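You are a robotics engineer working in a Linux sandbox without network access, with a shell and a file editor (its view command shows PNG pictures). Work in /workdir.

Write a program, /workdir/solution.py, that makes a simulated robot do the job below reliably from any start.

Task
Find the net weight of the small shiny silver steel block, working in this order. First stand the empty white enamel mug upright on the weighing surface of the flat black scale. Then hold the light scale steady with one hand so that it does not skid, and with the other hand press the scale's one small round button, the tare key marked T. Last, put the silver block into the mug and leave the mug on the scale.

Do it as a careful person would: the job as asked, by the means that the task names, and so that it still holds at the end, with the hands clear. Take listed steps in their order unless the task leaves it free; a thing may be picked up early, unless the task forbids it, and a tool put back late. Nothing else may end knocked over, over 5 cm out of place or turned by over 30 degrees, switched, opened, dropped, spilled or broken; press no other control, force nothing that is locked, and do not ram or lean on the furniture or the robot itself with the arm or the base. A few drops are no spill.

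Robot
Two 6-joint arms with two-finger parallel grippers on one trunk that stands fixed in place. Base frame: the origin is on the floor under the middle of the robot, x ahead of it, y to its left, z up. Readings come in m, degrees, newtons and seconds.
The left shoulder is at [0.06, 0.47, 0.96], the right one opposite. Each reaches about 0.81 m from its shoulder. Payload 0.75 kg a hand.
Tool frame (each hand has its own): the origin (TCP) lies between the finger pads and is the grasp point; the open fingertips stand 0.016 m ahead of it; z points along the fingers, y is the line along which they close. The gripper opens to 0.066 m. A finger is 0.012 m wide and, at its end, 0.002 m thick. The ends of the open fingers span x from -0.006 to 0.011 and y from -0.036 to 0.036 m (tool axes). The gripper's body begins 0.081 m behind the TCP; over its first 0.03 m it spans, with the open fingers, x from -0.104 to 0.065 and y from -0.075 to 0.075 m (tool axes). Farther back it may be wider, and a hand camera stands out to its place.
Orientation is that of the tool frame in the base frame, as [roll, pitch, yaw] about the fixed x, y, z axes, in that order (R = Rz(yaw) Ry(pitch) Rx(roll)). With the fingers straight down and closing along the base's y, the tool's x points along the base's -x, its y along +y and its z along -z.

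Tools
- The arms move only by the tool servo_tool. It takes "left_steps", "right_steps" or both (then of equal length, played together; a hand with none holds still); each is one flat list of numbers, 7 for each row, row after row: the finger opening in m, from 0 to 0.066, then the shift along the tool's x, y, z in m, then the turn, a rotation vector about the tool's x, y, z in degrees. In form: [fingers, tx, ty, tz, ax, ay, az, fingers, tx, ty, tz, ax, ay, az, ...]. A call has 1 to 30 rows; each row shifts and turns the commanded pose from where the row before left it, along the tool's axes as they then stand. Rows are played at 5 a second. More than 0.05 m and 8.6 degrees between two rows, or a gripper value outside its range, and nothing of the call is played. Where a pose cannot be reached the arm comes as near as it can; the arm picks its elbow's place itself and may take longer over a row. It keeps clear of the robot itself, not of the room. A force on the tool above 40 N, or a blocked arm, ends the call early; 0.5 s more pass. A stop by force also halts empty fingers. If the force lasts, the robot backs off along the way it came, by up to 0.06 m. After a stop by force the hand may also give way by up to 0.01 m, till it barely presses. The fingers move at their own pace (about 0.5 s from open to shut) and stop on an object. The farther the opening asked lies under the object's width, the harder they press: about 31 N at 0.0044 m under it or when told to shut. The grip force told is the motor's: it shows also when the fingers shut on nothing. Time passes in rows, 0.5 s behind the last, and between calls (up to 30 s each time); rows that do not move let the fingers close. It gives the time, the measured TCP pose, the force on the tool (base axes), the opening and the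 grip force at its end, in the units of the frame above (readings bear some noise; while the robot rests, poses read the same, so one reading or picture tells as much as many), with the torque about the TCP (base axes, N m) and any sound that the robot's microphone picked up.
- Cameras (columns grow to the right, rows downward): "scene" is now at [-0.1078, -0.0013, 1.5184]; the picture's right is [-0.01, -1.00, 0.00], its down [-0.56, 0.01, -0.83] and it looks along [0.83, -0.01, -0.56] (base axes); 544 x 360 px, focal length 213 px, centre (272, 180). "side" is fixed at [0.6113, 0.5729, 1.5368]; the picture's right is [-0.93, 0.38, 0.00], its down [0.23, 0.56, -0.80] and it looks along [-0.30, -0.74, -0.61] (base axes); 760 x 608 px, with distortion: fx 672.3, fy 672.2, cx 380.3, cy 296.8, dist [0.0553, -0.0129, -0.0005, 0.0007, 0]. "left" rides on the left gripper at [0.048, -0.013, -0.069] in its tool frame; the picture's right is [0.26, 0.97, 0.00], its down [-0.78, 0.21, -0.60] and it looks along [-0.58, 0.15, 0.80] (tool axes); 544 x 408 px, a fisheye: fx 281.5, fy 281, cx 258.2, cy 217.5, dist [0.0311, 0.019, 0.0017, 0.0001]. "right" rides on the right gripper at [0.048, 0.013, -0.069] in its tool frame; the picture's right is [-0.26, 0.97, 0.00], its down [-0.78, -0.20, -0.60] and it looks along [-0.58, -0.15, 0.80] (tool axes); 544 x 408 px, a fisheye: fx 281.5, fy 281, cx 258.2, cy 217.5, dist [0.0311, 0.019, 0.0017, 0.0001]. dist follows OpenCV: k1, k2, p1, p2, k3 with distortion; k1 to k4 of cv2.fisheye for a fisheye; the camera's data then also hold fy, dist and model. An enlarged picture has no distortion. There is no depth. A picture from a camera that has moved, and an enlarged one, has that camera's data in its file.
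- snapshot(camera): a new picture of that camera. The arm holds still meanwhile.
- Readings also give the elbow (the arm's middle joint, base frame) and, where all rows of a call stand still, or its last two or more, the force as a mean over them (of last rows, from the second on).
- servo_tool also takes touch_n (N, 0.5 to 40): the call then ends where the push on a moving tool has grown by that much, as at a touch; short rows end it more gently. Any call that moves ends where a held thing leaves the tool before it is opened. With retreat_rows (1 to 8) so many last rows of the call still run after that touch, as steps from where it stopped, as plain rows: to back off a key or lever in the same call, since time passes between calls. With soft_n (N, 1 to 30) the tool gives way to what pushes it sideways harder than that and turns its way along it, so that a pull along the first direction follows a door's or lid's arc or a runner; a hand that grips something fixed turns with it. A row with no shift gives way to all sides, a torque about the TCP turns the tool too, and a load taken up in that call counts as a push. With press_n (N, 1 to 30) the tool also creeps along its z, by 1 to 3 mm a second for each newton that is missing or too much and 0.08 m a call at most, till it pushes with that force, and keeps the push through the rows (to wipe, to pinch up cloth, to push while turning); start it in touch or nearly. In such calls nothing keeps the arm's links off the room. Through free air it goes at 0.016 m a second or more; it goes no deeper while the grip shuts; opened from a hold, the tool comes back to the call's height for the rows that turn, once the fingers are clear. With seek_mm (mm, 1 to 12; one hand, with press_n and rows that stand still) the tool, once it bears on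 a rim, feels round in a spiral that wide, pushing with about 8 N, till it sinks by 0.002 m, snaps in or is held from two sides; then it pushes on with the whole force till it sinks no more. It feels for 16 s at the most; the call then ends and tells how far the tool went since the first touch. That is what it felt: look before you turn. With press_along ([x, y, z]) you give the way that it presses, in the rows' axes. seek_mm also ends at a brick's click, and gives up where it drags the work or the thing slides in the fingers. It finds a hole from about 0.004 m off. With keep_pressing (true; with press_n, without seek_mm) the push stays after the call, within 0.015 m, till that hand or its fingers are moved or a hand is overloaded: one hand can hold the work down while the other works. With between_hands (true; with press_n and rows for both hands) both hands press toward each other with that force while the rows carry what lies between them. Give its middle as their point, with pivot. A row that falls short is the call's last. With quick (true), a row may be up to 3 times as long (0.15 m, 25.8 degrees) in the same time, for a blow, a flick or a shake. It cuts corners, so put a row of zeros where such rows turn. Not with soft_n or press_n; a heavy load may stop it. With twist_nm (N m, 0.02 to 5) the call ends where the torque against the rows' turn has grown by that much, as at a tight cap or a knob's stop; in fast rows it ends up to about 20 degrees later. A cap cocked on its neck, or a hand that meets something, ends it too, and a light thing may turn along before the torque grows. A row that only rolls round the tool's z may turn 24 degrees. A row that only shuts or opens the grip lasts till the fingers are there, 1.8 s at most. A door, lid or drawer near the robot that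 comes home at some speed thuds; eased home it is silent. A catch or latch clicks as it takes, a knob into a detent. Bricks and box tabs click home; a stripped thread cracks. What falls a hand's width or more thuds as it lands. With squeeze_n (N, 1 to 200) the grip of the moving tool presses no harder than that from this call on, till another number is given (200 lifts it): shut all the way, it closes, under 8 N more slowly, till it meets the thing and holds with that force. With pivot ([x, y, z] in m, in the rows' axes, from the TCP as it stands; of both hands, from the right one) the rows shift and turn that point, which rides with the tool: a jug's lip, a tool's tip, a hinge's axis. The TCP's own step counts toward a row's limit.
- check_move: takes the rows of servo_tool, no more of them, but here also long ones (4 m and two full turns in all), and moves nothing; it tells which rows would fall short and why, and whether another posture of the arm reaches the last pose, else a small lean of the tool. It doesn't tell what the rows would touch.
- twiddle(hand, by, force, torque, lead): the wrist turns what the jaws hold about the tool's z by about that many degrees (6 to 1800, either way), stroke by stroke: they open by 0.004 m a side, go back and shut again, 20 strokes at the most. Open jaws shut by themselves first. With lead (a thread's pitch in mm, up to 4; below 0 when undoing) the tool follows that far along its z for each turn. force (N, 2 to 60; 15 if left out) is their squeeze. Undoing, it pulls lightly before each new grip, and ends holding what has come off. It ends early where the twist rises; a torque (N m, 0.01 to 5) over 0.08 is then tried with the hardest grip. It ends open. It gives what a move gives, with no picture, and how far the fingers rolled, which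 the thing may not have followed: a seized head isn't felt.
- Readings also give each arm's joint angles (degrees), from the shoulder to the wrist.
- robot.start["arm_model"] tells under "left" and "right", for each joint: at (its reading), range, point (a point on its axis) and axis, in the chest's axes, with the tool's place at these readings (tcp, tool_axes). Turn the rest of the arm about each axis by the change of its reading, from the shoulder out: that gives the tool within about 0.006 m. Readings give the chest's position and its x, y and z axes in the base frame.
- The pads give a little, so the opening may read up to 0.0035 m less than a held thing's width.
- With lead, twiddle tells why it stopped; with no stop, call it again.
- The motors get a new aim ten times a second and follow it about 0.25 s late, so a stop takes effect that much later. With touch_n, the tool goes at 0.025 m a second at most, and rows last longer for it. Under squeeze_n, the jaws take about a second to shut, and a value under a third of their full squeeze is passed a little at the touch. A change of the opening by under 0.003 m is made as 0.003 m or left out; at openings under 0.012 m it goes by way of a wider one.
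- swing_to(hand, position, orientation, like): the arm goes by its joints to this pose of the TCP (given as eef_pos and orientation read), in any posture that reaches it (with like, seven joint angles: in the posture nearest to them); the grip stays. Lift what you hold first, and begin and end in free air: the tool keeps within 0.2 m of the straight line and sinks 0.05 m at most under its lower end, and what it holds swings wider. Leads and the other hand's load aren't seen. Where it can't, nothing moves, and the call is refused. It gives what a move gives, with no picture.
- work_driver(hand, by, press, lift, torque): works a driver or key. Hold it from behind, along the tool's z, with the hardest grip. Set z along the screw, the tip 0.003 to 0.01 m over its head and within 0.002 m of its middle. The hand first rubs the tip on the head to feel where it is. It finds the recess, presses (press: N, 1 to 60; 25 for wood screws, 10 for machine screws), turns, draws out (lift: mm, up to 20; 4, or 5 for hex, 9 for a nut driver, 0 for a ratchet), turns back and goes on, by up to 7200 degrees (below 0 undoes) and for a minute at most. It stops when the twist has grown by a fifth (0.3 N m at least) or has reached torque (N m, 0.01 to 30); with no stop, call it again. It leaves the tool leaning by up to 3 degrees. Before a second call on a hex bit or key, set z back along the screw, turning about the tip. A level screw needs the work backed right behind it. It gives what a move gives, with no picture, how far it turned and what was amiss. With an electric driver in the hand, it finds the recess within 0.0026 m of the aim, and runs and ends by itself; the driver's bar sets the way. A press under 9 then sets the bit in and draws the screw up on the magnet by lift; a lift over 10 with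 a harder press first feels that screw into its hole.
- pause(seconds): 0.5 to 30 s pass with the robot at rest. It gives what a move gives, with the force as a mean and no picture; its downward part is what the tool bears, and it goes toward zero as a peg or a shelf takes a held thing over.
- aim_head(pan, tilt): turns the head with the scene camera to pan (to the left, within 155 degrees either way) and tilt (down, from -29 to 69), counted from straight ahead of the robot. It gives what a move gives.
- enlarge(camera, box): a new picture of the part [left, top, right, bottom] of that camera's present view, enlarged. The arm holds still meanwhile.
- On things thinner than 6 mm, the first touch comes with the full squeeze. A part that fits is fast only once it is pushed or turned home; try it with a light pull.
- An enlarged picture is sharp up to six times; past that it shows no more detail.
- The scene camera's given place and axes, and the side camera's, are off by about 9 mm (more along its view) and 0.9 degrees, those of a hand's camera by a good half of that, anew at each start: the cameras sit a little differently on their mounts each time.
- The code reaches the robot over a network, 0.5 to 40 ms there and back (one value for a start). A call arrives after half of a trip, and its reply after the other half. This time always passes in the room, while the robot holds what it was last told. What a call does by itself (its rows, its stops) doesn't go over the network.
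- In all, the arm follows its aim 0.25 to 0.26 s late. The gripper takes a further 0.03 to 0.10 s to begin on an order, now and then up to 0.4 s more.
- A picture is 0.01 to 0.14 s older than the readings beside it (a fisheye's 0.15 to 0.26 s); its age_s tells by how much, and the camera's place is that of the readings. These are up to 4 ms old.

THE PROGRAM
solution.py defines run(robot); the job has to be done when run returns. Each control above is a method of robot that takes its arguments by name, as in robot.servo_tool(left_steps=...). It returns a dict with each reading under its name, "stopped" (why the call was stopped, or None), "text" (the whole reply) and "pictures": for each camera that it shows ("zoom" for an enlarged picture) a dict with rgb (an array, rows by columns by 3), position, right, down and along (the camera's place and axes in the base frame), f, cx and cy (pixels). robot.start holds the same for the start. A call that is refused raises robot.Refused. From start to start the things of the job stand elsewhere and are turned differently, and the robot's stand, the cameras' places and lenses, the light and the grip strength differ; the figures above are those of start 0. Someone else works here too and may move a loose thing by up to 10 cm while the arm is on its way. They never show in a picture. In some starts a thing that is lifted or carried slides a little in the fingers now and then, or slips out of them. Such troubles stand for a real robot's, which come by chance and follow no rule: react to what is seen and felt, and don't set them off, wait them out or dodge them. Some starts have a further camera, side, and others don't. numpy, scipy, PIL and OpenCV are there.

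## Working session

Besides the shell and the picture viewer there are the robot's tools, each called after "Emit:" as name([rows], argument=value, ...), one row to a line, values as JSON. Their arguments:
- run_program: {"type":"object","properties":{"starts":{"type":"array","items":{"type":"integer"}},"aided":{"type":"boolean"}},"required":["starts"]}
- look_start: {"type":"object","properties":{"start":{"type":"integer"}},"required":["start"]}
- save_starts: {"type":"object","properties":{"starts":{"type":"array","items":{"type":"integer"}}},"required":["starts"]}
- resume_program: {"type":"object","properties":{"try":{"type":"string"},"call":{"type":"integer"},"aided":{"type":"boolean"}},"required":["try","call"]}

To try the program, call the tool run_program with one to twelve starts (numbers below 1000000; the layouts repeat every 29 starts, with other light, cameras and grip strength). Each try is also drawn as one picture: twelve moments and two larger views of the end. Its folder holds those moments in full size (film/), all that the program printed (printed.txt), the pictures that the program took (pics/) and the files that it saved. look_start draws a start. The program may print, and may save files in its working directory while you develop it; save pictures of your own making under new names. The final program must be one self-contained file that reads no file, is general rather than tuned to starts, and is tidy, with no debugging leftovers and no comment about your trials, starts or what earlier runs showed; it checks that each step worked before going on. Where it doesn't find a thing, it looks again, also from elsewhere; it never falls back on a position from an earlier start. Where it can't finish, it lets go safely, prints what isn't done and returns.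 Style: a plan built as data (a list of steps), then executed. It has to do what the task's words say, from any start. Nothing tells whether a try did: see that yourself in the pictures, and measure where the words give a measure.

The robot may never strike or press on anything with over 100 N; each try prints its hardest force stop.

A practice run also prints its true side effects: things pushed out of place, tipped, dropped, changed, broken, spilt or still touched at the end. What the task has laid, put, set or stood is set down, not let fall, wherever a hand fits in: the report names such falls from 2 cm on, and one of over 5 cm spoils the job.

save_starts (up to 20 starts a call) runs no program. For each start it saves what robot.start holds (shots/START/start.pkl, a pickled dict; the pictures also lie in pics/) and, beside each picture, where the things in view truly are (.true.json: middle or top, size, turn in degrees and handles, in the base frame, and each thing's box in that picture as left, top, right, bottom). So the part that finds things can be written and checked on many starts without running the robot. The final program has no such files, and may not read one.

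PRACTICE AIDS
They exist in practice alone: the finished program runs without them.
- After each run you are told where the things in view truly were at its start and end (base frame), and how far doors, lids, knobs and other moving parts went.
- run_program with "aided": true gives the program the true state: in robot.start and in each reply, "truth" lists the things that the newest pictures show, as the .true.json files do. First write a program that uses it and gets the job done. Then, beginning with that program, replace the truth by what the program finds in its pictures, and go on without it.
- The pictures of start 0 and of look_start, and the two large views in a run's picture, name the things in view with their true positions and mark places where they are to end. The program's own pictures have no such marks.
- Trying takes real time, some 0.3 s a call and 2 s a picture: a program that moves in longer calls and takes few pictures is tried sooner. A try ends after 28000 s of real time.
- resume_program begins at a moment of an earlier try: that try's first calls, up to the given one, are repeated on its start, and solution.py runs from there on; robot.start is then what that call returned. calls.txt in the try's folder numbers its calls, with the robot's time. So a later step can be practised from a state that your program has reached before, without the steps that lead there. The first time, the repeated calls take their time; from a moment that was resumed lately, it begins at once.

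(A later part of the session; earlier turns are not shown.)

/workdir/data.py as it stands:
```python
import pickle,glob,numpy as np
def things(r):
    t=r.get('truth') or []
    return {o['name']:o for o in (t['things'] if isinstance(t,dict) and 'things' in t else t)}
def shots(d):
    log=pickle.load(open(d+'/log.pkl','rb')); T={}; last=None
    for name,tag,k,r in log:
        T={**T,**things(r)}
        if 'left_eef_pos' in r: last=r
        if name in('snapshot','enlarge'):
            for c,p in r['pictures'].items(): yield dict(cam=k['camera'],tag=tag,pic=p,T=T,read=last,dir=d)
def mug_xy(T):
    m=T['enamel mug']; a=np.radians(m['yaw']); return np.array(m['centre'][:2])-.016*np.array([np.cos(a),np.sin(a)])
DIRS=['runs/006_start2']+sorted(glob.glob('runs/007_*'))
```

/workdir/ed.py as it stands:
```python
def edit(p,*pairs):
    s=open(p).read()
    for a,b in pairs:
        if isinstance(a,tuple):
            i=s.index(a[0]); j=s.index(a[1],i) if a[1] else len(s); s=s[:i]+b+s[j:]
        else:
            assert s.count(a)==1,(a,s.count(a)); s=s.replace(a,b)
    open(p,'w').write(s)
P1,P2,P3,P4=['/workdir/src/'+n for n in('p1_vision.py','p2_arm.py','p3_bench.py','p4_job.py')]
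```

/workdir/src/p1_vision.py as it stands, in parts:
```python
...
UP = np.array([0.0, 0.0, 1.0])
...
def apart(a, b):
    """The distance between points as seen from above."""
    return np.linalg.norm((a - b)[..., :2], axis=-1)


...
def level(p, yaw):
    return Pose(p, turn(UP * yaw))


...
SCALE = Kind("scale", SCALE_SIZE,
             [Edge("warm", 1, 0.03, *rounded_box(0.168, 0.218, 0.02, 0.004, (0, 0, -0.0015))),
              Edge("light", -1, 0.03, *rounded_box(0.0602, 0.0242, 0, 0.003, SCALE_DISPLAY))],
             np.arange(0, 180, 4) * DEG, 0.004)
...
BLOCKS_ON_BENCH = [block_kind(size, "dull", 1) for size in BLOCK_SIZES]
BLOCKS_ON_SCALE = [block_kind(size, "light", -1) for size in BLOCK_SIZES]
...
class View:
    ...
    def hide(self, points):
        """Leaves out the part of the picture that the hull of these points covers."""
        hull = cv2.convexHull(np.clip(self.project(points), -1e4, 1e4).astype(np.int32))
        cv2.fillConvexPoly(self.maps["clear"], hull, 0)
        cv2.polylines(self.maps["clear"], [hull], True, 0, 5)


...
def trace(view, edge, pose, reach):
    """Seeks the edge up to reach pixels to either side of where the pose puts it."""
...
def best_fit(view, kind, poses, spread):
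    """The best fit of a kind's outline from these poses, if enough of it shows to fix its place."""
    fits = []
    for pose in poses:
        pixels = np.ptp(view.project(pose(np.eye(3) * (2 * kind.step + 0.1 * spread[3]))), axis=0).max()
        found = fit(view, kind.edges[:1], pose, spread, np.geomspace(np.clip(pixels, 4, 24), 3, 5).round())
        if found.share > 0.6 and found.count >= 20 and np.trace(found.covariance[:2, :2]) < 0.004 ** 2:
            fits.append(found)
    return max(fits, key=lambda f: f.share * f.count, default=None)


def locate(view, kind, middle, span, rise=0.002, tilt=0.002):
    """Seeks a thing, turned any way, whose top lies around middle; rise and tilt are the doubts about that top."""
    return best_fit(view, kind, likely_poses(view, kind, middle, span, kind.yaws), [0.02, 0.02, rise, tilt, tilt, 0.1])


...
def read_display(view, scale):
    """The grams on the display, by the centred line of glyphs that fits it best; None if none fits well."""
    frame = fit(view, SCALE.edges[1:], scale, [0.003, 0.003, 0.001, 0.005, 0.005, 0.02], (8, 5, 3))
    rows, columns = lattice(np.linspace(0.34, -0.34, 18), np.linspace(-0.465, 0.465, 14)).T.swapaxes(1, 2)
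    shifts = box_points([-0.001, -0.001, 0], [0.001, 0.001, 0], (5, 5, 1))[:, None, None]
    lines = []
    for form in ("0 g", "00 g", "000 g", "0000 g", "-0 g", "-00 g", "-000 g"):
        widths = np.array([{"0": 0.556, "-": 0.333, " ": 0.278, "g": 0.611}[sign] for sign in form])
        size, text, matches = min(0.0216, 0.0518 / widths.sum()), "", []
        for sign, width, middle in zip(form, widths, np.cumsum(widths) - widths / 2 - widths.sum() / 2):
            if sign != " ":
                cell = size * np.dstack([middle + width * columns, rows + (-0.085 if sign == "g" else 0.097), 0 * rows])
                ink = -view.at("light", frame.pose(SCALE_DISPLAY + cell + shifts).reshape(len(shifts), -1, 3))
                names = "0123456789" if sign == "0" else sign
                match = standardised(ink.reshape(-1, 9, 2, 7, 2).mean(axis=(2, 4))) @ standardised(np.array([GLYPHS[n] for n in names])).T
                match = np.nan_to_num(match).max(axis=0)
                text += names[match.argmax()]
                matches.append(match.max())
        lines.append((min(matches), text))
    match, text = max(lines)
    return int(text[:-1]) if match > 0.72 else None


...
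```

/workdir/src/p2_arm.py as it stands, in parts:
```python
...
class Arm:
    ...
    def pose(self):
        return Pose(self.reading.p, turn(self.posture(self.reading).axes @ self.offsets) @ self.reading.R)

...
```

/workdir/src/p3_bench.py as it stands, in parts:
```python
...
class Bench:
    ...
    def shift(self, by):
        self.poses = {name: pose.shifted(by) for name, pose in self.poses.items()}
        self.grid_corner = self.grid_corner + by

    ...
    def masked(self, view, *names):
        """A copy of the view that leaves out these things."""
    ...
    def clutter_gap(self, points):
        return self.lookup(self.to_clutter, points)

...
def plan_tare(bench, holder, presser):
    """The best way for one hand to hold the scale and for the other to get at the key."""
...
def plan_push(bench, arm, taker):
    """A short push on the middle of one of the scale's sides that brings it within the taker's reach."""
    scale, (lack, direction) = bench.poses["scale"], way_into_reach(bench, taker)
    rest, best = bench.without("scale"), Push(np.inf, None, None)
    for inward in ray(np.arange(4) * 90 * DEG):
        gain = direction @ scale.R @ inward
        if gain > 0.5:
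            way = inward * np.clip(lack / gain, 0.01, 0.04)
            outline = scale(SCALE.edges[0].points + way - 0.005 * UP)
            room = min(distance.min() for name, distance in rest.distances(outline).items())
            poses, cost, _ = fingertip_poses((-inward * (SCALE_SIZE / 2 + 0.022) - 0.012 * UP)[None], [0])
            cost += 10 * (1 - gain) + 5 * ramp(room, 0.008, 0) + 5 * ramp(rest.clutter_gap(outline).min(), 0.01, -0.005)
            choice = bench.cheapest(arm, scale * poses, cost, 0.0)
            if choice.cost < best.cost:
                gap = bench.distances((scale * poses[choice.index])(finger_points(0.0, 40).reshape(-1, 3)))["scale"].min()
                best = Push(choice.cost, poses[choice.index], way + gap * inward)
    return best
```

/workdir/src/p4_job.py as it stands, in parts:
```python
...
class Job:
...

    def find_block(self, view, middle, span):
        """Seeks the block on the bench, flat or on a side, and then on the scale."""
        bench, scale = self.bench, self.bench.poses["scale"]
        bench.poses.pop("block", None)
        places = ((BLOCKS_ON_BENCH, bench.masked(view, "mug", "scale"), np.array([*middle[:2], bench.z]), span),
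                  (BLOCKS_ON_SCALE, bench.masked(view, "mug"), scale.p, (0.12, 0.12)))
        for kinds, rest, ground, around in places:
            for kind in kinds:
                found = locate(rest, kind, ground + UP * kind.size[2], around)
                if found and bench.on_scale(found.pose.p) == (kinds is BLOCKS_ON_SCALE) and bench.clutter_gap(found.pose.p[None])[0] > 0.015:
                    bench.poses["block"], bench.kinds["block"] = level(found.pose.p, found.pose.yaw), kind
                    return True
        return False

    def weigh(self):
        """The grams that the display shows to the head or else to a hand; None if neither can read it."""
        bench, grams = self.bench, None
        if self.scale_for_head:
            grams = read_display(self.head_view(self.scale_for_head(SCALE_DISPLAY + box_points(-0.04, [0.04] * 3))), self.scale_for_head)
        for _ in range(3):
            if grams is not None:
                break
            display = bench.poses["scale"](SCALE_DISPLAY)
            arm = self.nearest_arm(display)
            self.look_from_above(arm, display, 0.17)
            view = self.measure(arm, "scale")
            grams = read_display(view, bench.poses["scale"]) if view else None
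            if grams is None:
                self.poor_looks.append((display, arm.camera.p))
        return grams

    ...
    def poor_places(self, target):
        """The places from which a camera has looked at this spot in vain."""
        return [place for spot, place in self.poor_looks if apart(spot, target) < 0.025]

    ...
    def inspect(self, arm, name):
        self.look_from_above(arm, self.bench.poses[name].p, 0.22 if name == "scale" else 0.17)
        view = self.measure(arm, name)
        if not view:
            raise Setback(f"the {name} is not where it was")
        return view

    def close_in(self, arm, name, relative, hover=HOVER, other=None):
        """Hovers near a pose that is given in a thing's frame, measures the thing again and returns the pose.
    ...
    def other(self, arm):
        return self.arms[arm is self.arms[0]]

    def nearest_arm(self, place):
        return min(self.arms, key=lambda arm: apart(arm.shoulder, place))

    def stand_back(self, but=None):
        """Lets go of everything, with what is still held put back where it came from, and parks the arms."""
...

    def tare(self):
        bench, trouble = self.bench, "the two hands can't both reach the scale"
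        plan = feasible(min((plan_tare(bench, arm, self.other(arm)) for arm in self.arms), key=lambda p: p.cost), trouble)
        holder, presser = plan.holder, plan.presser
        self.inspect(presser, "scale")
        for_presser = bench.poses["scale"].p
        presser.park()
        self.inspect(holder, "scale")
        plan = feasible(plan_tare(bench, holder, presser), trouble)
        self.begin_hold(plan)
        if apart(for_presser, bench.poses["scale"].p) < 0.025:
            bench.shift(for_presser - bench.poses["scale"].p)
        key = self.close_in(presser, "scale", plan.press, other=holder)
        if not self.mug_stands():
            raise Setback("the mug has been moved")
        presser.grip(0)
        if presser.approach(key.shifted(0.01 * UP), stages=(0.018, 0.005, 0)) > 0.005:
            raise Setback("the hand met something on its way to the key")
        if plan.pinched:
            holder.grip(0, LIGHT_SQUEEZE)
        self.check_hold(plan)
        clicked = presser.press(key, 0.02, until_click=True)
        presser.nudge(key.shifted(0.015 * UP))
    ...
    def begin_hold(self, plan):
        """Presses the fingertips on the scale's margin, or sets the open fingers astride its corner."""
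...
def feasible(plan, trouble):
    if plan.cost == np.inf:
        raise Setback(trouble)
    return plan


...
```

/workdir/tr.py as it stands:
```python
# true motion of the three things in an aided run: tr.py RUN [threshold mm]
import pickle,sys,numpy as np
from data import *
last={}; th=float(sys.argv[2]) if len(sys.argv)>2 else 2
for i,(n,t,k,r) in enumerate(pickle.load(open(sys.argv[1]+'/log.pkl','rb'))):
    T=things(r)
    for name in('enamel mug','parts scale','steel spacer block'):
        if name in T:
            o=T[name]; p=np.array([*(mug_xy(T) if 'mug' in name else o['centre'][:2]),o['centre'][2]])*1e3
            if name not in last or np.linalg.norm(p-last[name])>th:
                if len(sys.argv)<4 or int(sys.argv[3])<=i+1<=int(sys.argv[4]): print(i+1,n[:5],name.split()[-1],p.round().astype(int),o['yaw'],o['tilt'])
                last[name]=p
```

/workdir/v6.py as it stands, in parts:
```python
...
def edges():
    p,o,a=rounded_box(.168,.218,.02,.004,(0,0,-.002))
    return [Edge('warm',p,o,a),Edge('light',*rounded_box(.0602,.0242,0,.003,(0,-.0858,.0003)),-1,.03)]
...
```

```bash
cd /workdir && cp -r src old/src_ctx5 && cat > /tmp/e.py <<'EOF'
from ed import *
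edit(P1,
("""        if found.share > 0.6 and found.count >= 20 and np.trace(found.covariance[:2, :2]) < 0.004 ** 2:
""","""        doubt = np.sqrt(np.trace(found.covariance[:2, :2]))
        if found.share > 0.6 and found.count >= 20 and doubt < 0.003 + 0.015 * kind.size.max():
"""),
("match > 0.72","match > 0.65"))
edit(P3,
("way = inward * np.clip(lack / gain, 0.01, 0.04)","way = inward * np.clip(lack / gain + 0.005, 0.01, 0.04)"))
edit(P4,
(("    def find_block(","    def weigh("),'''    def find_block(self, view, middle, span):
        """Seeks the block on the bench, flat or on a side, and then on the scale."""
        bench, scale = self.bench, self.bench.poses["scale"]
        bench.poses.pop("block", None)
        off_scale, on_scale = bench.masked(view, "mug", "scale"), bench.masked(view, "mug")
        on_scale.hide(scale(SCALE.edges[1].points))
        for kinds, rest, ground, around in ((BLOCKS_ON_BENCH, off_scale, np.array([*middle[:2], bench.z]), span),
                                            (BLOCKS_ON_SCALE, on_scale, scale.p, (0.12, 0.12))):
            for kind in kinds:
                found = locate(rest, kind, ground + UP * kind.size[2], around)
                if found and self.may_be_block(found.pose.p, kinds is BLOCKS_ON_SCALE):
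                    bench.poses["block"], bench.kinds["block"] = level(found.pose.p, found.pose.yaw), kind
                    return True
        return False

    def may_be_block(self, place, on_scale):
        """Rules out parts of the clutter, and spots where a hand has looked in vain from several sides."""
        return (self.bench.on_scale(place) == on_scale and self.bench.clutter_gap(place[None])[0] > 0.015
                and len(self.poor_places(place)) < 3)

'''),
(("    def tare(self):","        key = self.close_in(presser"),'''    def tare(self):
        bench, places = self.bench, {}
        near = self.nearest_arm(bench.poses["scale"].p)
        for arm in (self.other(near), near):
            self.stand_back(but=arm)
            self.inspect(arm, "scale")
            places[arm] = bench.poses["scale"].p
        plan = min((plan_tare(bench, arm, self.other(arm)) for arm in self.arms), key=lambda p: p.cost)
        self.scale_checked = plan.cost < np.inf
        holder, presser = feasible(plan, "the two hands can't both reach the scale").holder, plan.presser
        self.stand_back(but=holder)
        self.begin_hold(plan)
        if apart(places[presser], bench.poses["scale"].p) < 0.015:
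            bench.shift(places[presser] - bench.poses["scale"].p)
'''))
EOF
python3 /tmp/e.py && ./mk dev
```

```text
1437 lib.py
```

Emit:
run_program(starts=[39,57,58,60,61,62,64,65], aided=true)

```text
start 39: the program ran to its end; ended at 261 s after 173 calls; force stops 1, the hardest at 40 N; side effects: none; picture: runs/022_start39/film.png
truly, at the start (base frame, m): enamel mug middle [0.429, -0.018, 0.94], turned -54.0 degrees; parts scale pan top [0.524, 0.265, 0.918], turned -105.0 degrees; parts scale middle [0.507, 0.27, 0.909], turned -105.0 degrees; parts scale tare button middle [0.41, 0.239, 0.919], slid to -0.0 (shut 0.0, open 0.002); steel spacer block middle [0.327, 0.115, 0.907], turned 71.0 degrees; wire splice with sleeve middle [0.4, -0.45, 0.907], turned 100.0 degrees; tapper spindle middle [0.46, -0.71, 1.06], slid to 0.0 (shut 0.0, open 0.012); tinned lug on a board middle [0.4, -0.27, 0.911], turned -90.0 degrees; tapper crank middle [0.46, -0.769, 1.151], turned to 0.0 degrees (shut 0.0, open 4320.0); solder spool middle [0.5, -0.303, 0.914], turned -90.0 degrees; dial gauge plunger middle [0.55, -0.19, 1.054], slid to -0.0 (shut 0.0, open 0.03); finishing rag middle [0.533, 0.464, 0.902], its own corners [[0.613, 0.428, 0.901], [0.609, 0.428, 0.903], [0.46, 0.431, 0.901], [0.457, 0.434, 0.901]], 55% lying open; marker drawer middle [0.476, -0.548, 0.765], slid to 0.0 (shut 0.0, open 0.328); dial gauge stand middle [0.563, -0.19, 0.995], turned -90.0 degrees; powder coated bracket middle [0.34, 0.65, 0.917], turned 100.0 degrees
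truly, at the end (base frame, m): enamel mug middle [0.534, 0.245, 0.958], turned -16.0 degrees; parts scale pan top [0.519, 0.245, 0.918], turned -104.0 degrees; parts scale middle [0.501, 0.249, 0.909], turned -104.0 degrees; parts scale tare button middle [0.405, 0.217, 0.919], slid to -0.0 (shut 0.0, open 0.002); steel spacer block middle [0.513, 0.251, 0.929], turned 149.0 degrees; wire splice with sleeve middle [0.4, -0.45, 0.907], turned 100.0 degrees; powder coated bracket middle [0.34, 0.65, 0.917], turned 100.0 degrees; tinned lug on a board middle [0.4, -0.27, 0.911], turned -90.0 degrees; tapper crank middle [0.46, -0.769, 1.151], turned to 0.0 degrees (shut 0.0, open 4320.0); finishing rag middle [0.533, 0.464, 0.902], its own corners [[0.613, 0.428, 0.901], [0.609, 0.428, 0.903], [0.46, 0.431, 0.901], [0.457, 0.434, 0.901]], 55% lying open; gummed carburetor middle [0.42, 0.75, 0.926], turned 105.0 degrees; solder spool middle [0.5, -0.303, 0.914], turned -90.0 degrees; dial gauge plunger middle [0.55, -0.19, 1.054], slid to -0.0 (shut 0.0, open 0.03)
truly, parts that move: parts scale tare button slides from 0 (shut) to 2 (open) mm: -0 at the start, -0 to 0.9 on the way, -0 at the end; tapper spindle slides from 0 (shut) to 12 (open) mm: 0 at the start, 0 to 0 on the way, 0 at the end; tapper crank turns from 0 (shut) to 4320 (open) degrees: 0 at the start, 0 to 0 on the way, 0 at the end; dial gauge plunger slides from 0 (shut) to 30 (open) mm: -0 at the start, -0 to -0 on the way, -0 at the end; marker drawer slides from 0 (shut) to 328 (open) mm: 0 at the start, 0 to 0 on the way, 0 at the end; paint shaker switch turns from 0 (shut) to 50 (open) degrees: -0 at the start, -0 to -0 on the way, -0 at the end; paint shaker cradle turns from -40 (shut) to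 40 (open) degrees: -40 at the start, -40 to -40 on the way, -40 at the end; ultrasonic cleaner switch turns from 0 (shut) to 50 (open) degrees: -0 at the start, -0 to -0 on the way, -0 at the end
Trying to put the block into the mug: the block is not in the fingers
Done; the display shows a net weight of 140 g.

start 57: the program ran to its end; ended at 247 s after 166 calls; force stops 0; side effects: none; picture: runs/022_start57/film.png
truly, at the start (base frame, m): enamel mug middle [0.359, -0.006, 0.94], turned -103.0 degrees; parts scale pan top [0.538, 0.29, 0.918], turned 2.0 degrees; parts scale middle [0.539, 0.272, 0.909], turned 2.0 degrees; hydraulic shop press middle [-2.18, -0.37, 0.765], turned 90.0 degrees; parts scale tare button middle [0.598, 0.188, 0.919], slid to -0.0 (shut 0.0, open 0.002); steel spacer block middle [0.333, 0.326, 0.907], turned 22.0 degrees; wire splice with sleeve middle [0.4, -0.45, 0.907], turned 100.0 degrees; tapper spindle middle [0.46, -0.71, 1.06], slid to 0.0 (shut 0.0, open 0.012); tinned lug on a board middle [0.4, -0.27, 0.911], turned -90.0 degrees; tapper crank middle [0.46, -0.769, 1.151], turned to 0.0 degrees (shut 0.0, open 4320.0); solder spool middle [0.5, -0.303, 0.914], turned -90.0 degrees; dial gauge plunger middle [0.55, -0.19, 1.054], slid to -0.0 (shut 0.0, open 0.03); finishing rag middle [0.533, 0.464, 0.902], its own corners [[0.613, 0.428, 0.901], [0.609, 0.428, 0.903], [0.46, 0.431, 0.901], [0.457, 0.434, 0.901]], 55% lying open; paint shaker switch middle [0.654, 0.21, 0.929], turned to -0.0 degrees (shut 0.0, open 50.0); marker drawer middle [0.476, -0.548, 0.765], slid to 0.0 (shut 0.0, open 0.328); dial gauge stand middle [0.563, -0.19, 0.995], turned -90.0 degrees
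truly, at the end (base frame, m): enamel mug middle [0.526, 0.278, 0.958], turned -125.0 degrees; parts scale pan top [0.54, 0.27, 0.918], turned 2.0 degrees; parts scale middle [0.54, 0.252, 0.909], turned 2.0 degrees; hydraulic shop press middle [-2.18, -0.37, 0.765], turned 90.0 degrees; parts scale tare button middle [0.598, 0.167, 0.919], slid to -0.0 (shut 0.0, open 0.002); steel spacer block middle [0.544, 0.283, 0.929], turned -22.0 degrees; wire splice with sleeve middle [0.4, -0.45, 0.907], turned 100.0 degrees; powder coated bracket middle [0.34, 0.65, 0.917], turned 100.0 degrees; tinned lug on a board middle [0.4, -0.27, 0.911], turned -90.0 degrees; tapper crank middle [0.46, -0.769, 1.151], turned to 0.0 degrees (shut 0.0, open 4320.0); finishing rag middle [0.533, 0.464, 0.902], its own corners [[0.613, 0.428, 0.901], [0.609, 0.428, 0.903], [0.46, 0.431, 0.901], [0.457, 0.434, 0.901]], 55% lying open; gummed carburetor middle [0.42, 0.75, 0.926], turned 105.0 degrees; solder spool middle [0.5, -0.303, 0.914], turned -90.0 degrees; dial gauge plunger middle [0.55, -0.19, 1.054], slid to -0.0 (shut 0.0, open 0.03)
truly, parts that move: parts scale tare button slides from 0 (shut) to 2 (open) mm: -0 at the start, -0 to 2 on the way, -0 at the end; tapper spindle slides from 0 (shut) to 12 (open) mm: 0 at the start, 0 to 0 on the way, 0 at the end; tapper crank turns from 0 (shut) to 4320 (open) degrees: 0 at the start, 0 to 0 on the way, 0 at the end; dial gauge plunger slides from 0 (shut) to 30 (open) mm: -0 at the start, -0 to -0 on the way, -0 at the end; paint shaker switch turns from 0 (shut) to 50 (open) degrees: -0 at the start, -0 to -0 on the way, -0 at the end; marker drawer slides from 0 (shut) to 328 (open) mm: 0 at the start, 0 to 0 on the way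, 0 at the end; paint shaker cradle turns from -40 (shut) to 40 (open) degrees: -40 at the start, -40 to -40 on the way, -40 at the end; ultrasonic cleaner switch turns from 0 (shut) to 50 (open) degrees: -0 at the start, -0 to -0 on the way, -0 at the end
Done; the display shows a net weight of 140 g.

start 58: the program ran to its end; ended at 254 s after 164 calls; force stops 0; side effects: none; picture: runs/022_start58/film.png
truly, at the start (base frame, m): enamel mug middle [0.449, -0.153, 0.94], turned -136.0 degrees; parts scale pan top [0.533, 0.12, 0.918], turned -103.0 degrees; parts scale middle [0.515, 0.124, 0.909], turned -103.0 degrees; hydraulic shop press middle [-2.13, -0.52, 0.765], turned 90.0 degrees; parts scale tare button middle [0.419, 0.09, 0.919], slid to -0.0 (shut 0.0, open 0.002); steel spacer block middle [0.351, 0.02, 0.907], turned -100.0 degrees; dial gauge plunger middle [0.6, -0.34, 1.054], slid to -0.0 (shut 0.0, open 0.03)
truly, at the end (base frame, m): enamel mug middle [0.536, 0.111, 0.958], turned -82.0 degrees; parts scale pan top [0.533, 0.12, 0.918], turned -103.0 degrees; parts scale middle [0.515, 0.124, 0.909], turned -103.0 degrees; hydraulic shop press middle [-2.13, -0.52, 0.765], turned 90.0 degrees; parts scale tare button middle [0.419, 0.09, 0.919], slid to -0.0 (shut 0.0, open 0.002); steel spacer block middle [0.544, 0.119, 0.929], turned -38.0 degrees; powder coated bracket middle [0.39, 0.5, 0.917], turned 100.0 degrees; tinned lug on a board middle [0.45, -0.42, 0.911], turned -90.0 degrees; gummed carburetor middle [0.47, 0.6, 0.926], turned 105.0 degrees; wire splice with sleeve middle [0.45, -0.6, 0.907], turned 100.0 degrees; dial gauge plunger middle [0.6, -0.34, 1.054], slid to -0.0 (shut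 0.0, open 0.03); solder spool middle [0.55, -0.453, 0.914], turned -90.0 degrees; finishing rag middle [0.583, 0.314, 0.902], its own corners [[0.663, 0.278, 0.901], [0.659, 0.278, 0.903], [0.51, 0.281, 0.901], [0.507, 0.284, 0.901]], 55% lying open; dial gauge stand middle [0.613, -0.34, 0.995], turned -90.0 degrees
truly, parts that move: parts scale tare button slides from 0 (shut) to 2 (open) mm: -0 at the start, -0 to 1.3 on the way, -0 at the end; dial gauge plunger slides from 0 (shut) to 30 (open) mm: -0 at the start, -0 to -0 on the way, -0 at the end; paint shaker switch turns from 0 (shut) to 50 (open) degrees: -0 at the start, -0 to -0 on the way, -0 at the end; tape drawer slides from 0 (shut) to 328 (open) mm: 0 at the start, 0 to 0 on the way, 0 at the end; screwdriver drawer slides from 0 (shut) to 328 (open) mm: -0 at the start, -0 to -0 on the way, -0 at the end; paint shaker cradle turns from -40 (shut) to 40 (open) degrees: -40 at the start, -40 to -40 on the way, -40 at the end; soldering station dial turns from 0 (shut) to 200 (open) degrees: 0 at the start, 0 to 0 on the way, 0 at the end; ultrasonic cleaner switch turns from 0 (shut) to 50 (open) degrees: -0 at the start, -0 to -0 on the way, -0 at the end
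Trying to put the block into the mug: the block is not where it was
Done; the display shows a net weight of 140 g.

start 60: the program ran to its end; ended at 240 s after 163 calls; force stops 0; side effects: none; picture: runs/022_start60/film.png
truly, at the start (base frame, m): enamel mug middle [0.33, -0.127, 0.94], turned 172.0 degrees; parts scale pan top [0.535, 0.074, 0.918], turned 8.0 degrees; parts scale middle [0.537, 0.056, 0.909], turned 8.0 degrees; parts scale tare button middle [0.603, -0.022, 0.919], slid to -0.0 (shut 0.0, open 0.002); steel spacer block middle [0.306, -0.042, 0.907], turned 83.0 degrees; finishing rag middle [0.533, 0.264, 0.902], its own corners [[0.613, 0.228, 0.901], [0.609, 0.228, 0.903], [0.46, 0.231, 0.901], [0.457, 0.234, 0.901]], 55% lying open; dial gauge plunger middle [0.55, -0.39, 1.054], slid to -0.0 (shut 0.0, open 0.03); powder coated bracket middle [0.34, 0.45, 0.917], turned 100.0 degrees
truly, at the end (base frame, m): enamel mug middle [0.513, 0.093, 0.958], turned 153.0 degrees; parts scale pan top [0.535, 0.074, 0.918], turned 7.0 degrees; parts scale middle [0.537, 0.056, 0.909], turned 7.0 degrees; parts scale tare button middle [0.603, -0.022, 0.919], slid to -0.0 (shut 0.0, open 0.002); steel spacer block middle [0.537, 0.077, 0.942], turned -45.0 degrees; powder coated bracket middle [0.34, 0.45, 0.917], turned 100.0 degrees; tinned lug on a board middle [0.4, -0.47, 0.911], turned -90.0 degrees; gummed carburetor middle [0.42, 0.55, 0.926], turned 105.0 degrees; dial gauge plunger middle [0.55, -0.39, 1.054], slid to -0.0 (shut 0.0, open 0.03); wire splice with sleeve middle [0.4, -0.65, 0.907], turned 100.0 degrees; solder spool middle [0.5, -0.503, 0.914], turned -90.0 degrees; dial gauge stand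 middle [0.563, -0.39, 0.995], turned -90.0 degrees; finishing rag middle [0.533, 0.264, 0.902], its own corners [[0.613, 0.228, 0.901], [0.609, 0.228, 0.903], [0.46, 0.231, 0.901], [0.457, 0.234, 0.901]], 55% lying open; rusty coat hook middle [0.4, 0.8, 0.919], turned 110.0 degrees
truly, parts that move: parts scale tare button slides from 0 (shut) to 2 (open) mm: -0 at the start, -0 to 1.2 on the way, -0 at the end; dial gauge plunger slides from 0 (shut) to 30 (open) mm: -0 at the start, -0 to -0 on the way, -0 at the end; paint shaker switch turns from 0 (shut) to 50 (open) degrees: -0 at the start, -0 to -0 on the way, -0 at the end; tape drawer slides from 0 (shut) to 328 (open) mm: 0 at the start, 0 to 0 on the way, 0 at the end; paint shaker cradle turns from -40 (shut) to 40 (open) degrees: -40 at the start, -40 to -40 on the way, -40 at the end; ultrasonic cleaner switch turns from 0 (shut) to 50 (open) degrees: -0 at the start, -0 to -0 on the way, -0 at the end; screwdriver drawer slides from 0 (shut) to 328 (open) mm: -0 at the start, -0 to -0 on the way, -0 at the end; soldering station dial turns from 0 (shut) to 200 (open) degrees: 0 at the start, 0 to 0 on the way, 0 at the end
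Trying to stand the mug on the scale: the mug is not where it was
Done; the display shows a net weight of 140 g.

start 61: the program ran to its end; ended at 226 s after 142 calls; force stops 0; side effects: none; picture: runs/022_start61/film.png
truly, at the start (base frame, m): enamel mug middle [0.408, -0.115, 0.94], turned 177.0 degrees; parts scale pan top [0.493, 0.07, 0.918], turned 134.0 degrees; parts scale middle [0.506, 0.082, 0.909], turned 134.0 degrees; parts scale tare button middle [0.529, 0.182, 0.919], slid to -0.0 (shut 0.0, open 0.002); steel spacer block middle [0.332, -0.003, 0.907], turned 16.0 degrees; finishing rag middle [0.533, 0.264, 0.902], its own corners [[0.613, 0.229, 0.901], [0.609, 0.229, 0.903], [0.46, 0.231, 0.901], [0.457, 0.234, 0.901]], 55% lying open; dial gauge plunger middle [0.55, -0.39, 1.054], slid to -0.0 (shut 0.0, open 0.03); powder coated bracket middle [0.34, 0.45, 0.917], turned 100.0 degrees
truly, at the end (base frame, m): enamel mug middle [0.491, 0.07, 0.958], turned -162.0 degrees; parts scale pan top [0.495, 0.072, 0.918], turned 135.0 degrees; parts scale middle [0.507, 0.085, 0.909], turned 135.0 degrees; parts scale tare button middle [0.53, 0.184, 0.919], slid to -0.0 (shut 0.0, open 0.002); steel spacer block middle [0.516, 0.065, 0.942], turned 124.0 degrees; powder coated bracket middle [0.34, 0.45, 0.917], turned 100.0 degrees; tinned lug on a board middle [0.4, -0.47, 0.911], turned -90.0 degrees; gummed carburetor middle [0.42, 0.55, 0.926], turned 105.0 degrees; dial gauge plunger middle [0.55, -0.39, 1.054], slid to -0.0 (shut 0.0, open 0.03); wire splice with sleeve middle [0.4, -0.65, 0.907], turned 100.0 degrees; solder spool middle [0.5, -0.502, 0.914], turned -90.0 degrees; dial gauge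 stand middle [0.563, -0.39, 0.995], turned -90.0 degrees; finishing rag middle [0.533, 0.264, 0.902], its own corners [[0.613, 0.229, 0.901], [0.609, 0.229, 0.903], [0.46, 0.231, 0.901], [0.457, 0.234, 0.901]], 55% lying open; rusty coat hook middle [0.4, 0.8, 0.919], turned 110.0 degrees
truly, parts that move: parts scale tare button slides from 0 (shut) to 2 (open) mm: -0 at the start, -0 to 1.9 on the way, -0 at the end; dial gauge plunger slides from 0 (shut) to 30 (open) mm: -0 at the start, -0 to -0 on the way, -0 at the end; paint shaker switch turns from 0 (shut) to 50 (open) degrees: -0 at the start, -0 to -0 on the way, -0 at the end; tape drawer slides from 0 (shut) to 328 (open) mm: 0 at the start, 0 to 0 on the way, 0 at the end; paint shaker cradle turns from -40 (shut) to 40 (open) degrees: -40 at the start, -40 to -40 on the way, -40 at the end; screwdriver drawer slides from 0 (shut) to 328 (open) mm: 0 at the start, 0 to 0 on the way, 0 at the end; soldering station dial turns from 0 (shut) to 200 (open) degrees: 0 at the start, 0 to 0 on the way, 0 at the end; ultrasonic cleaner switch turns from 0 (shut) to 50 (open) degrees: -0 at the start, -0 to -0 on the way, -0 at the end
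Trying to stand the mug on the scale: the mug is not where it was
Done; the display shows a net weight of 740 g.

start 62: the program ran to its end; ended at 181 s after 119 calls; force stops 0; side effects: none; picture: runs/022_start62/film.png
truly, at the start (base frame, m): enamel mug middle [0.407, -0.09, 0.94], turned 138.0 degrees; parts scale pan top [0.472, 0.112, 0.918], turned -173.0 degrees; parts scale middle [0.47, 0.13, 0.909], turned -173.0 degrees; parts scale tare button middle [0.405, 0.209, 0.919], slid to -0.0 (shut 0.0, open 0.002); steel spacer block middle [0.339, 0.158, 0.907], turned 97.0 degrees; dial gauge plunger middle [0.55, -0.34, 1.054], slid to -0.0 (shut 0.0, open 0.03); finishing rag middle [0.533, 0.314, 0.902], its own corners [[0.613, 0.278, 0.901], [0.609, 0.278, 0.903], [0.46, 0.281, 0.901], [0.457, 0.284, 0.901]], 55% lying open; tinned lug on a board middle [0.4, -0.42, 0.911], turned -90.0 degrees; soldering iron lead middle [0.624, -0.194, 0.906]; dial gauge stand middle [0.563, -0.34, 0.995], turned -90.0 degrees
truly, at the end (base frame, m): enamel mug middle [0.46, 0.121, 0.958], turned 178.0 degrees; parts scale pan top [0.473, 0.113, 0.918], turned -173.0 degrees; parts scale middle [0.471, 0.131, 0.909], turned -173.0 degrees; parts scale tare button middle [0.406, 0.21, 0.919], slid to -0.0 (shut 0.0, open 0.002); steel spacer block middle [0.482, 0.115, 0.937], turned -131.0 degrees; powder coated bracket middle [0.34, 0.5, 0.917], turned 100.0 degrees; tinned lug on a board middle [0.4, -0.42, 0.911], turned -90.0 degrees; gummed carburetor middle [0.42, 0.6, 0.926], turned 105.0 degrees; wire splice with sleeve middle [0.4, -0.6, 0.907], turned 100.0 degrees; dial gauge plunger middle [0.55, -0.34, 1.054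], slid to -0.0 (shut 0.0, open 0.03); solder spool middle [0.5, -0.453, 0.914], turned -90.0 degrees; dial gauge stand middle [0.563, -0.34, 0.995], turned -90.0 degrees; finishing rag middle [0.533, 0.314, 0.902], its own corners [[0.613, 0.278, 0.901], [0.609, 0.278, 0.903], [0.46, 0.281, 0.901], [0.457, 0.284, 0.901]], 55% lying open
truly, parts that move: parts scale tare button slides from 0 (shut) to 2 (open) mm: -0 at the start, -0 to 1.2 on the way, -0 at the end; dial gauge plunger slides from 0 (shut) to 30 (open) mm: -0 at the start, -0 to -0 on the way, -0 at the end; paint shaker switch turns from 0 (shut) to 50 (open) degrees: -0 at the start, -0 to -0 on the way, -0 at the end; tape drawer slides from 0 (shut) to 328 (open) mm: 0 at the start, 0 to 0 on the way, 0 at the end; ultrasonic cleaner switch turns from 0 (shut) to 50 (open) degrees: -0 at the start, -0 to -0 on the way, -0 at the end; paint shaker cradle turns from -40 (shut) to 40 (open) degrees: -40 at the start, -40 to -40 on the way, -40 at the end; screwdriver drawer slides from 0 (shut) to 328 (open) mm: -0 at the start, -0 to -0 on the way, -0 at the end; soldering station dial turns from 0 (shut) to 200 (open) degrees: 0 at the start, 0 to 0 on the way, 0 at the end
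Done; the display shows a net weight of 140 g.

start 64: the program ran to its end; ended at 409 s after 257 calls; force stops 0; side effects: none; picture: runs/022_start64/film.png
truly, at the start (base frame, m): enamel mug middle [0.42, 0.021, 0.94], turned 148.0 degrees; parts scale pan top [0.534, 0.258, 0.918], turned -2.0 degrees; parts scale middle [0.533, 0.24, 0.909], turned -2.0 degrees; hydraulic shop press middle [-2.18, -0.37, 0.765], turned 90.0 degrees; parts scale tare button middle [0.586, 0.152, 0.919], slid to -0.0 (shut 0.0, open 0.002); steel spacer block middle [0.303, 0.291, 0.907], turned 59.0 degrees; wire splice with sleeve middle [0.4, -0.45, 0.907], turned 100.0 degrees; tapper spindle middle [0.46, -0.71, 1.06], slid to 0.0 (shut 0.0, open 0.012); tinned lug on a board middle [0.4, -0.27, 0.911], turned -90.0 degrees; tapper crank middle [0.46, -0.769, 1.151], turned to 0.0 degrees (shut 0.0, open 4320.0); solder spool middle [0.5, -0.303, 0.914], turned -90.0 degrees; dial gauge plunger middle [0.55, -0.19, 1.054], slid to -0.0 (shut 0.0, open 0.03); finishing rag middle [0.533, 0.464, 0.902], its own corners [[0.613, 0.428, 0.901], [0.609, 0.428, 0.903], [0.46, 0.431, 0.901], [0.457, 0.434, 0.901]], 55% lying open; paint shaker switch middle [0.654, 0.21, 0.929], turned to -0.0 degrees (shut 0.0, open 50.0); marker drawer middle [0.476, -0.548, 0.765], slid to 0.0 (shut 0.0, open 0.328); dial gauge stand middle [0.563, -0.19, 0.995], turned -90.0 degrees
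truly, at the end (base frame, m): enamel mug middle [0.514, 0.282, 0.958], turned 154.0 degrees; parts scale pan top [0.534, 0.258, 0.918], turned -2.0 degrees; parts scale middle [0.533, 0.24, 0.909], turned -2.0 degrees; hydraulic shop press middle [-2.18, -0.37, 0.765], turned 90.0 degrees; parts scale tare button middle [0.585, 0.153, 0.919], slid to -0.0 (shut 0.0, open 0.002); steel spacer block middle [0.53, 0.274, 0.929], turned 153.0 degrees; wire splice with sleeve middle [0.4, -0.45, 0.907], turned 100.0 degrees; powder coated bracket middle [0.34, 0.65, 0.917], turned 100.0 degrees; tapper spindle middle [0.46, -0.71, 1.06], slid to 0.0 (shut 0.0, open 0.012); tinned lug on a board middle [0.4, -0.27, 0.911], turned -90.0 degrees; tapper crank middle [0.46, -0.769, 1.151], turned to 0.0 degrees (shut 0.0, open 4320.0); finishing rag middle [0.533, 0.464, 0.902], its own corners [[0.613, 0.428, 0.901], [0.609, 0.428, 0.903], [0.46, 0.431, 0.901], [0.457, 0.434, 0.901]], 55% lying open; gummed carburetor middle [0.42, 0.75, 0.926], turned 105.0 degrees; solder spool middle [0.5, -0.303, 0.914], turned -90.0 degrees; dial gauge plunger middle [0.55, -0.19, 1.054], slid to -0.0 (shut 0.0, open 0.03)
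truly, parts that move: parts scale tare button slides from 0 (shut) to 2 (open) mm: -0 at the start, -0 to 2 on the way, -0 at the end; tapper spindle slides from 0 (shut) to 12 (open) mm: 0 at the start, 0 to 0 on the way, 0 at the end; tapper crank turns from 0 (shut) to 4320 (open) degrees: 0 at the start, 0 to 0 on the way, 0 at the end; dial gauge plunger slides from 0 (shut) to 30 (open) mm: -0 at the start, -0 to -0 on the way, -0 at the end; paint shaker switch turns from 0 (shut) to 50 (open) degrees: -0 at the start, -0 to -0 on the way, -0 at the end; marker drawer slides from 0 (shut) to 328 (open) mm: 0 at the start, 0 to 0 on the way, 0 at the end; paint shaker cradle turns from -40 (shut) to 40 (open) degrees: -40 at the start, -40 to -40 on the way, -40 at the end; ultrasonic cleaner switch turns from 0 (shut) to 50 (open) degrees: -0 at the start, -0 to -0 on the way, -0 at the end
Trying to stand the mug on the scale: the mug is not where it was
Trying to hold the scale and press its tare key: the scale has been moved
Trying to hold the scale and press its tare key: the scale has been moved
Trying to hold the scale and press its tare key: the scale has been moved
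Done; the display shows a net weight of 140 g.

start 65: the program ran to its end; ended at 263 s after 175 calls; force stops 0; side effects: none; picture: runs/022_start65/film.png
truly, at the start (base frame, m): enamel mug middle [0.434, -0.121, 0.94], turned 57.0 degrees; parts scale pan top [0.428, 0.19, 0.918], turned 76.0 degrees; parts scale middle [0.445, 0.186, 0.909], turned 76.0 degrees; parts scale tare button middle [0.542, 0.219, 0.919], slid to -0.0 (shut 0.0, open 0.002); steel spacer block middle [0.368, 0.021, 0.907], turned -51.0 degrees; wire splice with sleeve middle [0.4, -0.55, 0.907], turned 100.0 degrees; tinned lug on a board middle [0.4, -0.37, 0.911], turned -90.0 degrees; dial gauge plunger middle [0.55, -0.29, 1.054], slid to -0.0 (shut 0.0, open 0.03); solder spool middle [0.5, -0.403, 0.914], turned -90.0 degrees; tapper spindle middle [0.46, -0.81, 1.06], slid to 0.0 (shut 0.0, open 0.012); dial gauge stand middle [0.563, -0.29, 0.995], turned -90.0 degrees; finishing rag middle [0.533, 0.364, 0.902], its own corners [[0.613, 0.328, 0.901], [0.609, 0.328, 0.903], [0.46, 0.331, 0.901], [0.457, 0.334, 0.901]], 55% lying open; paint shaker switch middle [0.654, 0.11, 0.929], turned to -0.0 degrees (shut 0.0, open 50.0); tapper crank middle [0.46, -0.869, 1.151], turned to 0.0 degrees (shut 0.0, open 4320.0); powder coated bracket middle [0.34, 0.55, 0.917], turned 100.0 degrees
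truly, at the end (base frame, m): enamel mug middle [0.412, 0.195, 0.958], turned 85.0 degrees; parts scale pan top [0.428, 0.19, 0.918], turned 76.0 degrees; parts scale middle [0.445, 0.186, 0.909], turned 76.0 degrees; parts scale tare button middle [0.542, 0.219, 0.919], slid to -0.0 (shut 0.0, open 0.002); steel spacer block middle [0.414, 0.18, 0.929], turned -10.0 degrees; powder coated bracket middle [0.34, 0.55, 0.917], turned 100.0 degrees; wire splice with sleeve middle [0.4, -0.55, 0.907], turned 100.0 degrees; tinned lug on a board middle [0.4, -0.37, 0.911], turned -90.0 degrees; gummed carburetor middle [0.42, 0.65, 0.926], turned 105.0 degrees; solder spool middle [0.5, -0.403, 0.914], turned -90.0 degrees; dial gauge plunger middle [0.55, -0.29, 1.054], slid to -0.0 (shut 0.0, open 0.03); finishing rag middle [0.533, 0.364, 0.902], its own corners [[0.613, 0.328, 0.901], [0.609, 0.328, 0.903], [0.46, 0.331, 0.901], [0.457, 0.334, 0.901]], 55% lying open; tapper spindle middle [0.46, -0.81, 1.06], slid to 0.0 (shut 0.0, open 0.012); dial gauge stand middle [0.563, -0.29, 0.995], turned -90.0 degrees; tapper crank middle [0.46, -0.869, 1.151], turned to 0.0 degrees (shut 0.0, open 4320.0)
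truly, parts that move: parts scale tare button slides from 0 (shut) to 2 (open) mm: -0 at the start, -0 to 1.4 on the way, -0 at the end; dial gauge plunger slides from 0 (shut) to 30 (open) mm: -0 at the start, -0 to -0 on the way, -0 at the end; tapper spindle slides from 0 (shut) to 12 (open) mm: 0 at the start, 0 to 0 on the way, 0 at the end; paint shaker switch turns from 0 (shut) to 50 (open) degrees: -0 at the start, -0 to -0 on the way, -0 at the end; tapper crank turns from 0 (shut) to 4320 (open) degrees: 0 at the start, 0 to 0 on the way, 0 at the end; screwdriver drawer slides from 0 (shut) to 328 (open) mm: -0 at the start, -0 to -0 on the way, -0 at the end; tape drawer slides from 0 (shut) to 328 (open) mm: 0 at the start, 0 to 0 on the way, 0 at the end; paint shaker cradle turns from -40 (shut) to 40 (open) degrees: -40 at the start, -40 to -40 on the way, -40 at the end
Done; the display shows a net weight of 140 g.
```

```bash
cd /workdir && ./nv runs/022_start64 | awk '$1>80 && $1<215' | cut -c1-75; echo; ./nv runs/022_start39 | awk '$1>68' | cut -c1-150 | sed -E 's/scale \[[^]]*\] [-0-9.]* mug/mug/'; python3 tr.py runs/022_start39 6 | tail -22;  ./nv runs/022_start61 | tail -4 | cut -c1-100
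```

```text
 83 81.7 grip l ((0.03),) w 0.0297 0.1 
 90 87.1 SURVEY scale [-12.4 27.7 0. ] 1.3 mug [-13.2 29.5 -0.2] -3.0 block
 96 93.9 MEASURE r scale ok scale [ 5.1 -1.5 1.5] 1.8 mug [-1.7 -2.7 0.1] -
103 102.1 MEASURE l scale ok scale [ 1.3 0.3 -4.5] 1.0 mug [-0.3 1.2 -3.1] 
103 102.1 plan Tare 10.4 right True
112 116.8 MEASURE r scale ok scale [-16.9 14.3 3.6] 3.6 mug [-18.6 15.1 5. 
123 127.9 MEASURE l scale ok scale [ 0.1 -1.1 -2.9] 1.0 mug [ 1.1 1. -4.2] 
123 127.9 SETBACK the scale has been moved
133 141.6 SURVEY scale [-12.4 27.8 0. ] 1.4 mug [-13.2 29.6 -0.2] -3.0 bloc
139 148.4 MEASURE r scale ok scale [ 4.7 -0.4 -1.1] 1.5 mug [ 0.3 0.3 -2.6]
146 156.6 MEASURE l scale ok scale [ 1.2 0.2 -4.5] 0.9 mug [-0.5 1.1 -3. ] 
146 156.6 plan Tare 10.5 right True
155 171.2 MEASURE r scale ok scale [-17.2 12.2 3.9] 3.1 mug [-19. 13. 5.4] 
166 182.6 MEASURE l scale ok scale [-0.1 -1.1 -2.6] 1.1 mug [ 0.2 0.6 -3.1]
166 182.6 SETBACK the scale has been moved
176 196.0 SURVEY scale [-12.5 27.7 0. ] 1.3 mug [-13.2 29.5 -0.2] -3.0 bloc
182 202.7 MEASURE r scale ok scale [ 4.8 -0.5 -1.2] 1.3 mug [ 0.7 0.3 -3. ]
189 210.8 MEASURE l scale ok scale [ 0.8 0.2 -4.7] 1.0 mug [-0.8 1.1 -3.3] 
189 210.8 plan Tare 10.4 right True
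198 225.9 MEASURE r scale ok scale [-24.6 -14.2 8.1] 2.4 mug [-26.2 -13.3 9
198 225.9 SETBACK the scale has been moved
205 233.3 SURVEY scale [-12.1 27.9 0. ] 1.3 mug [-12.7 29.8 -0.2] -1.0 bloc
211 240.0 MEASURE r scale ok scale [ 4.4 -0.1 -1.7] 1.2 mug [ 0.8 1.1 -3.6]

 73 75.1 grip l ((0.03),) w 0.0298 0.1 
 80 80.5 SURVEY mug [15.4 11. -0.4] 5.0 block [11.8 11.9 1.2] -3.3 end 5.2
 86 87.2 MEASURE r scale ok mug [ 7.5 6. -1.5] 5.0 block [1.3 2.2 1.8] -3.3
 93 94.7 MEASURE l scale ok mug [-0.1 -0.2 -0.8] 5.0 block [-3.6 -0.5 -0.3] -3.3
 93 94.7 plan Tare 6.0 left False
 99 103.2 MEASURE l scale ok mug [ 1.3 -1.2 -0.9] 5.0 block [-1.3 -0.7 0.6] -3.3
100 104.9 grip l (0,) w 0.0 25.9 
108 113.7 READ press l False miss [0.3 2.2 0.6] bear 11.4 F [1.3, 0.7, 27.6] scale [501. 249. 918.]
114 121.0 MEASURE r scale ok mug [-0.1 -1.7 5.3] 5.0 block [-2.7 -1.2 6.7] -3.3
115 122.7 grip r (0,) w 0.0 26.2 
119 127.1 !! servo_tool stopped in row 2 (right hand): the force on the tool passed its limit at 40 N (the readings are from after the stop)
124 133.0 READ hold False w 0.0 bear 11.8 scale [501. 249. 918.]
134 144.4 !! servo_tool None : click stops so far: 1, the hardest at 40 N
134 144.4 READ press r True miss [ 2.5 2.3 -0.4] bear 18.2 F [-13.4, -20.2, 5.7] scale [501. 249. 918.]
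136 146.7 READ hold False w 0.0 bear 11.8 scale [501. 249. 918.]
146 159.6 SURVEY mug [15.8 11.1 -0.4] 5.0 block [12. 12. 1.2] -3.3 end 9.3
147 159.6 READ weigh 0 scale [501. 249. 918.]
151 159.6 SURVEY mug [15.7 11.2 -0.4] 5.0 block [12.1 12. 1.2] -3.4 end 10.4
157 170.7 MEASURE l scale ok mug [-0.1 -0.3 -0.9] 5.0 block [-3.5 -0.8 -0.1] -3.4
165 181.1 MEASURE l block ok mug [-0.1 -0.3 -0.9] 5.0 block [-1.1 -3.1 0.2] -0.8
165 181.1 plan Move 2.0 goal t8 grip t37
172 190.6 MEASURE l block ok mug [-0.1 -0.3 -0.9] 5.0 block [-1.2 -1.2 -1.9] 0.2
173 192.1 grip l ((0.057999999999999996),) w 0.0578 0.1 
178 197.9 grip l (0,) w 0.0 25.8 
178 197.9 SETBACK the block is not in the fingers
185 205.3 SURVEY mug [15.7 11.1 -0.4] 5.0 block [10.8 12.9 1.3] -0.8 end 11.4
191 215.4 MEASURE l scale ok mug [ 0.2 -0.4 -0.7] 5.0 block [-4.6 -0. -0. ] -0.8
198 220.4 MEASURE l block ok mug [ 0.2 -0.4 -0.7] 5.0 block [-1.4 -1.4 0.1] -0.4
198 220.4 plan Move 1.9 goal t8 grip t50
205 231.9 MEASURE l block ok mug [ 0.2 -0.4 -0.7] 5.0 block [-1.8 -3.7 -3.1] 0.1
206 233.4 grip l ((0.057999999999999996),) w 0.0578 0.1 
212 240.4 grip l (0,) w 0.0293 33.1 
218 246.6 MEASURE l mug ok mug [ 0.4 -1.4 0.3] 5.0 block [-178.8 -238.7 -130.1] -77.9
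223 253.0 grip l (0.0353,) w 0.0353 0.1 
234 259.7 SURVEY mug [15.7 11.2 -0.4] 6.0 block [ 55. -79.4 -3.2] 20.3 end 12.5
235 259.7 READ weigh 140 scale [501. 249. 918.]
1 swing mug [420  -5 940] -54.0 0
1 swing scale [507 270 909] -105.0 0
1 swing block [327 115 907] 71.0 0
29 servo scale [504 257 909] -105.0 0
30 servo scale [502 250 909] -104.0 0
64 servo mug [422  -2 986] -52.0 2
65 servo mug [433  32 976] -48.0 3
66 servo mug [460 102 987] -37.0 2
67 servo mug [490 178 983] -26.0 2
68 servo mug [517 248 986] -14.0 2
69 servo mug [513 249 967] -14.0 2
70 servo mug [517 247 960] -14.0 2
174 servo block [342  16 907] 72.0 0
213 servo block [ 515  251 1054] 150.0 43
214 servo block [ 519  251 1034] 150.0 44
219 servo block [523 248 992] 151.0 43
220 servo block [522 247 976] 150.0 42
221 servo block [524 246 968] 150.0 42
223 servo block [513 251 929] 149.0 0
177 209.5 MEASURE l mug ok scale [ 0.6 -4.5 0.4] -0.1 mug [-3.7 -4. 2.8] -8.0 block [-175.9 -89.1 -1
183 216.7 grip l (0.0353,) w 0.0355 0.1 
193 224.3 SURVEY scale [-1.7 4.3 0. ] 0.2 mug [-0.2 4.7 -0.3] -8.0 block [129.7 -49.8 -9.4] 56.4 end
194 224.3 READ weigh 740 scale [507. 85. 918.]
```

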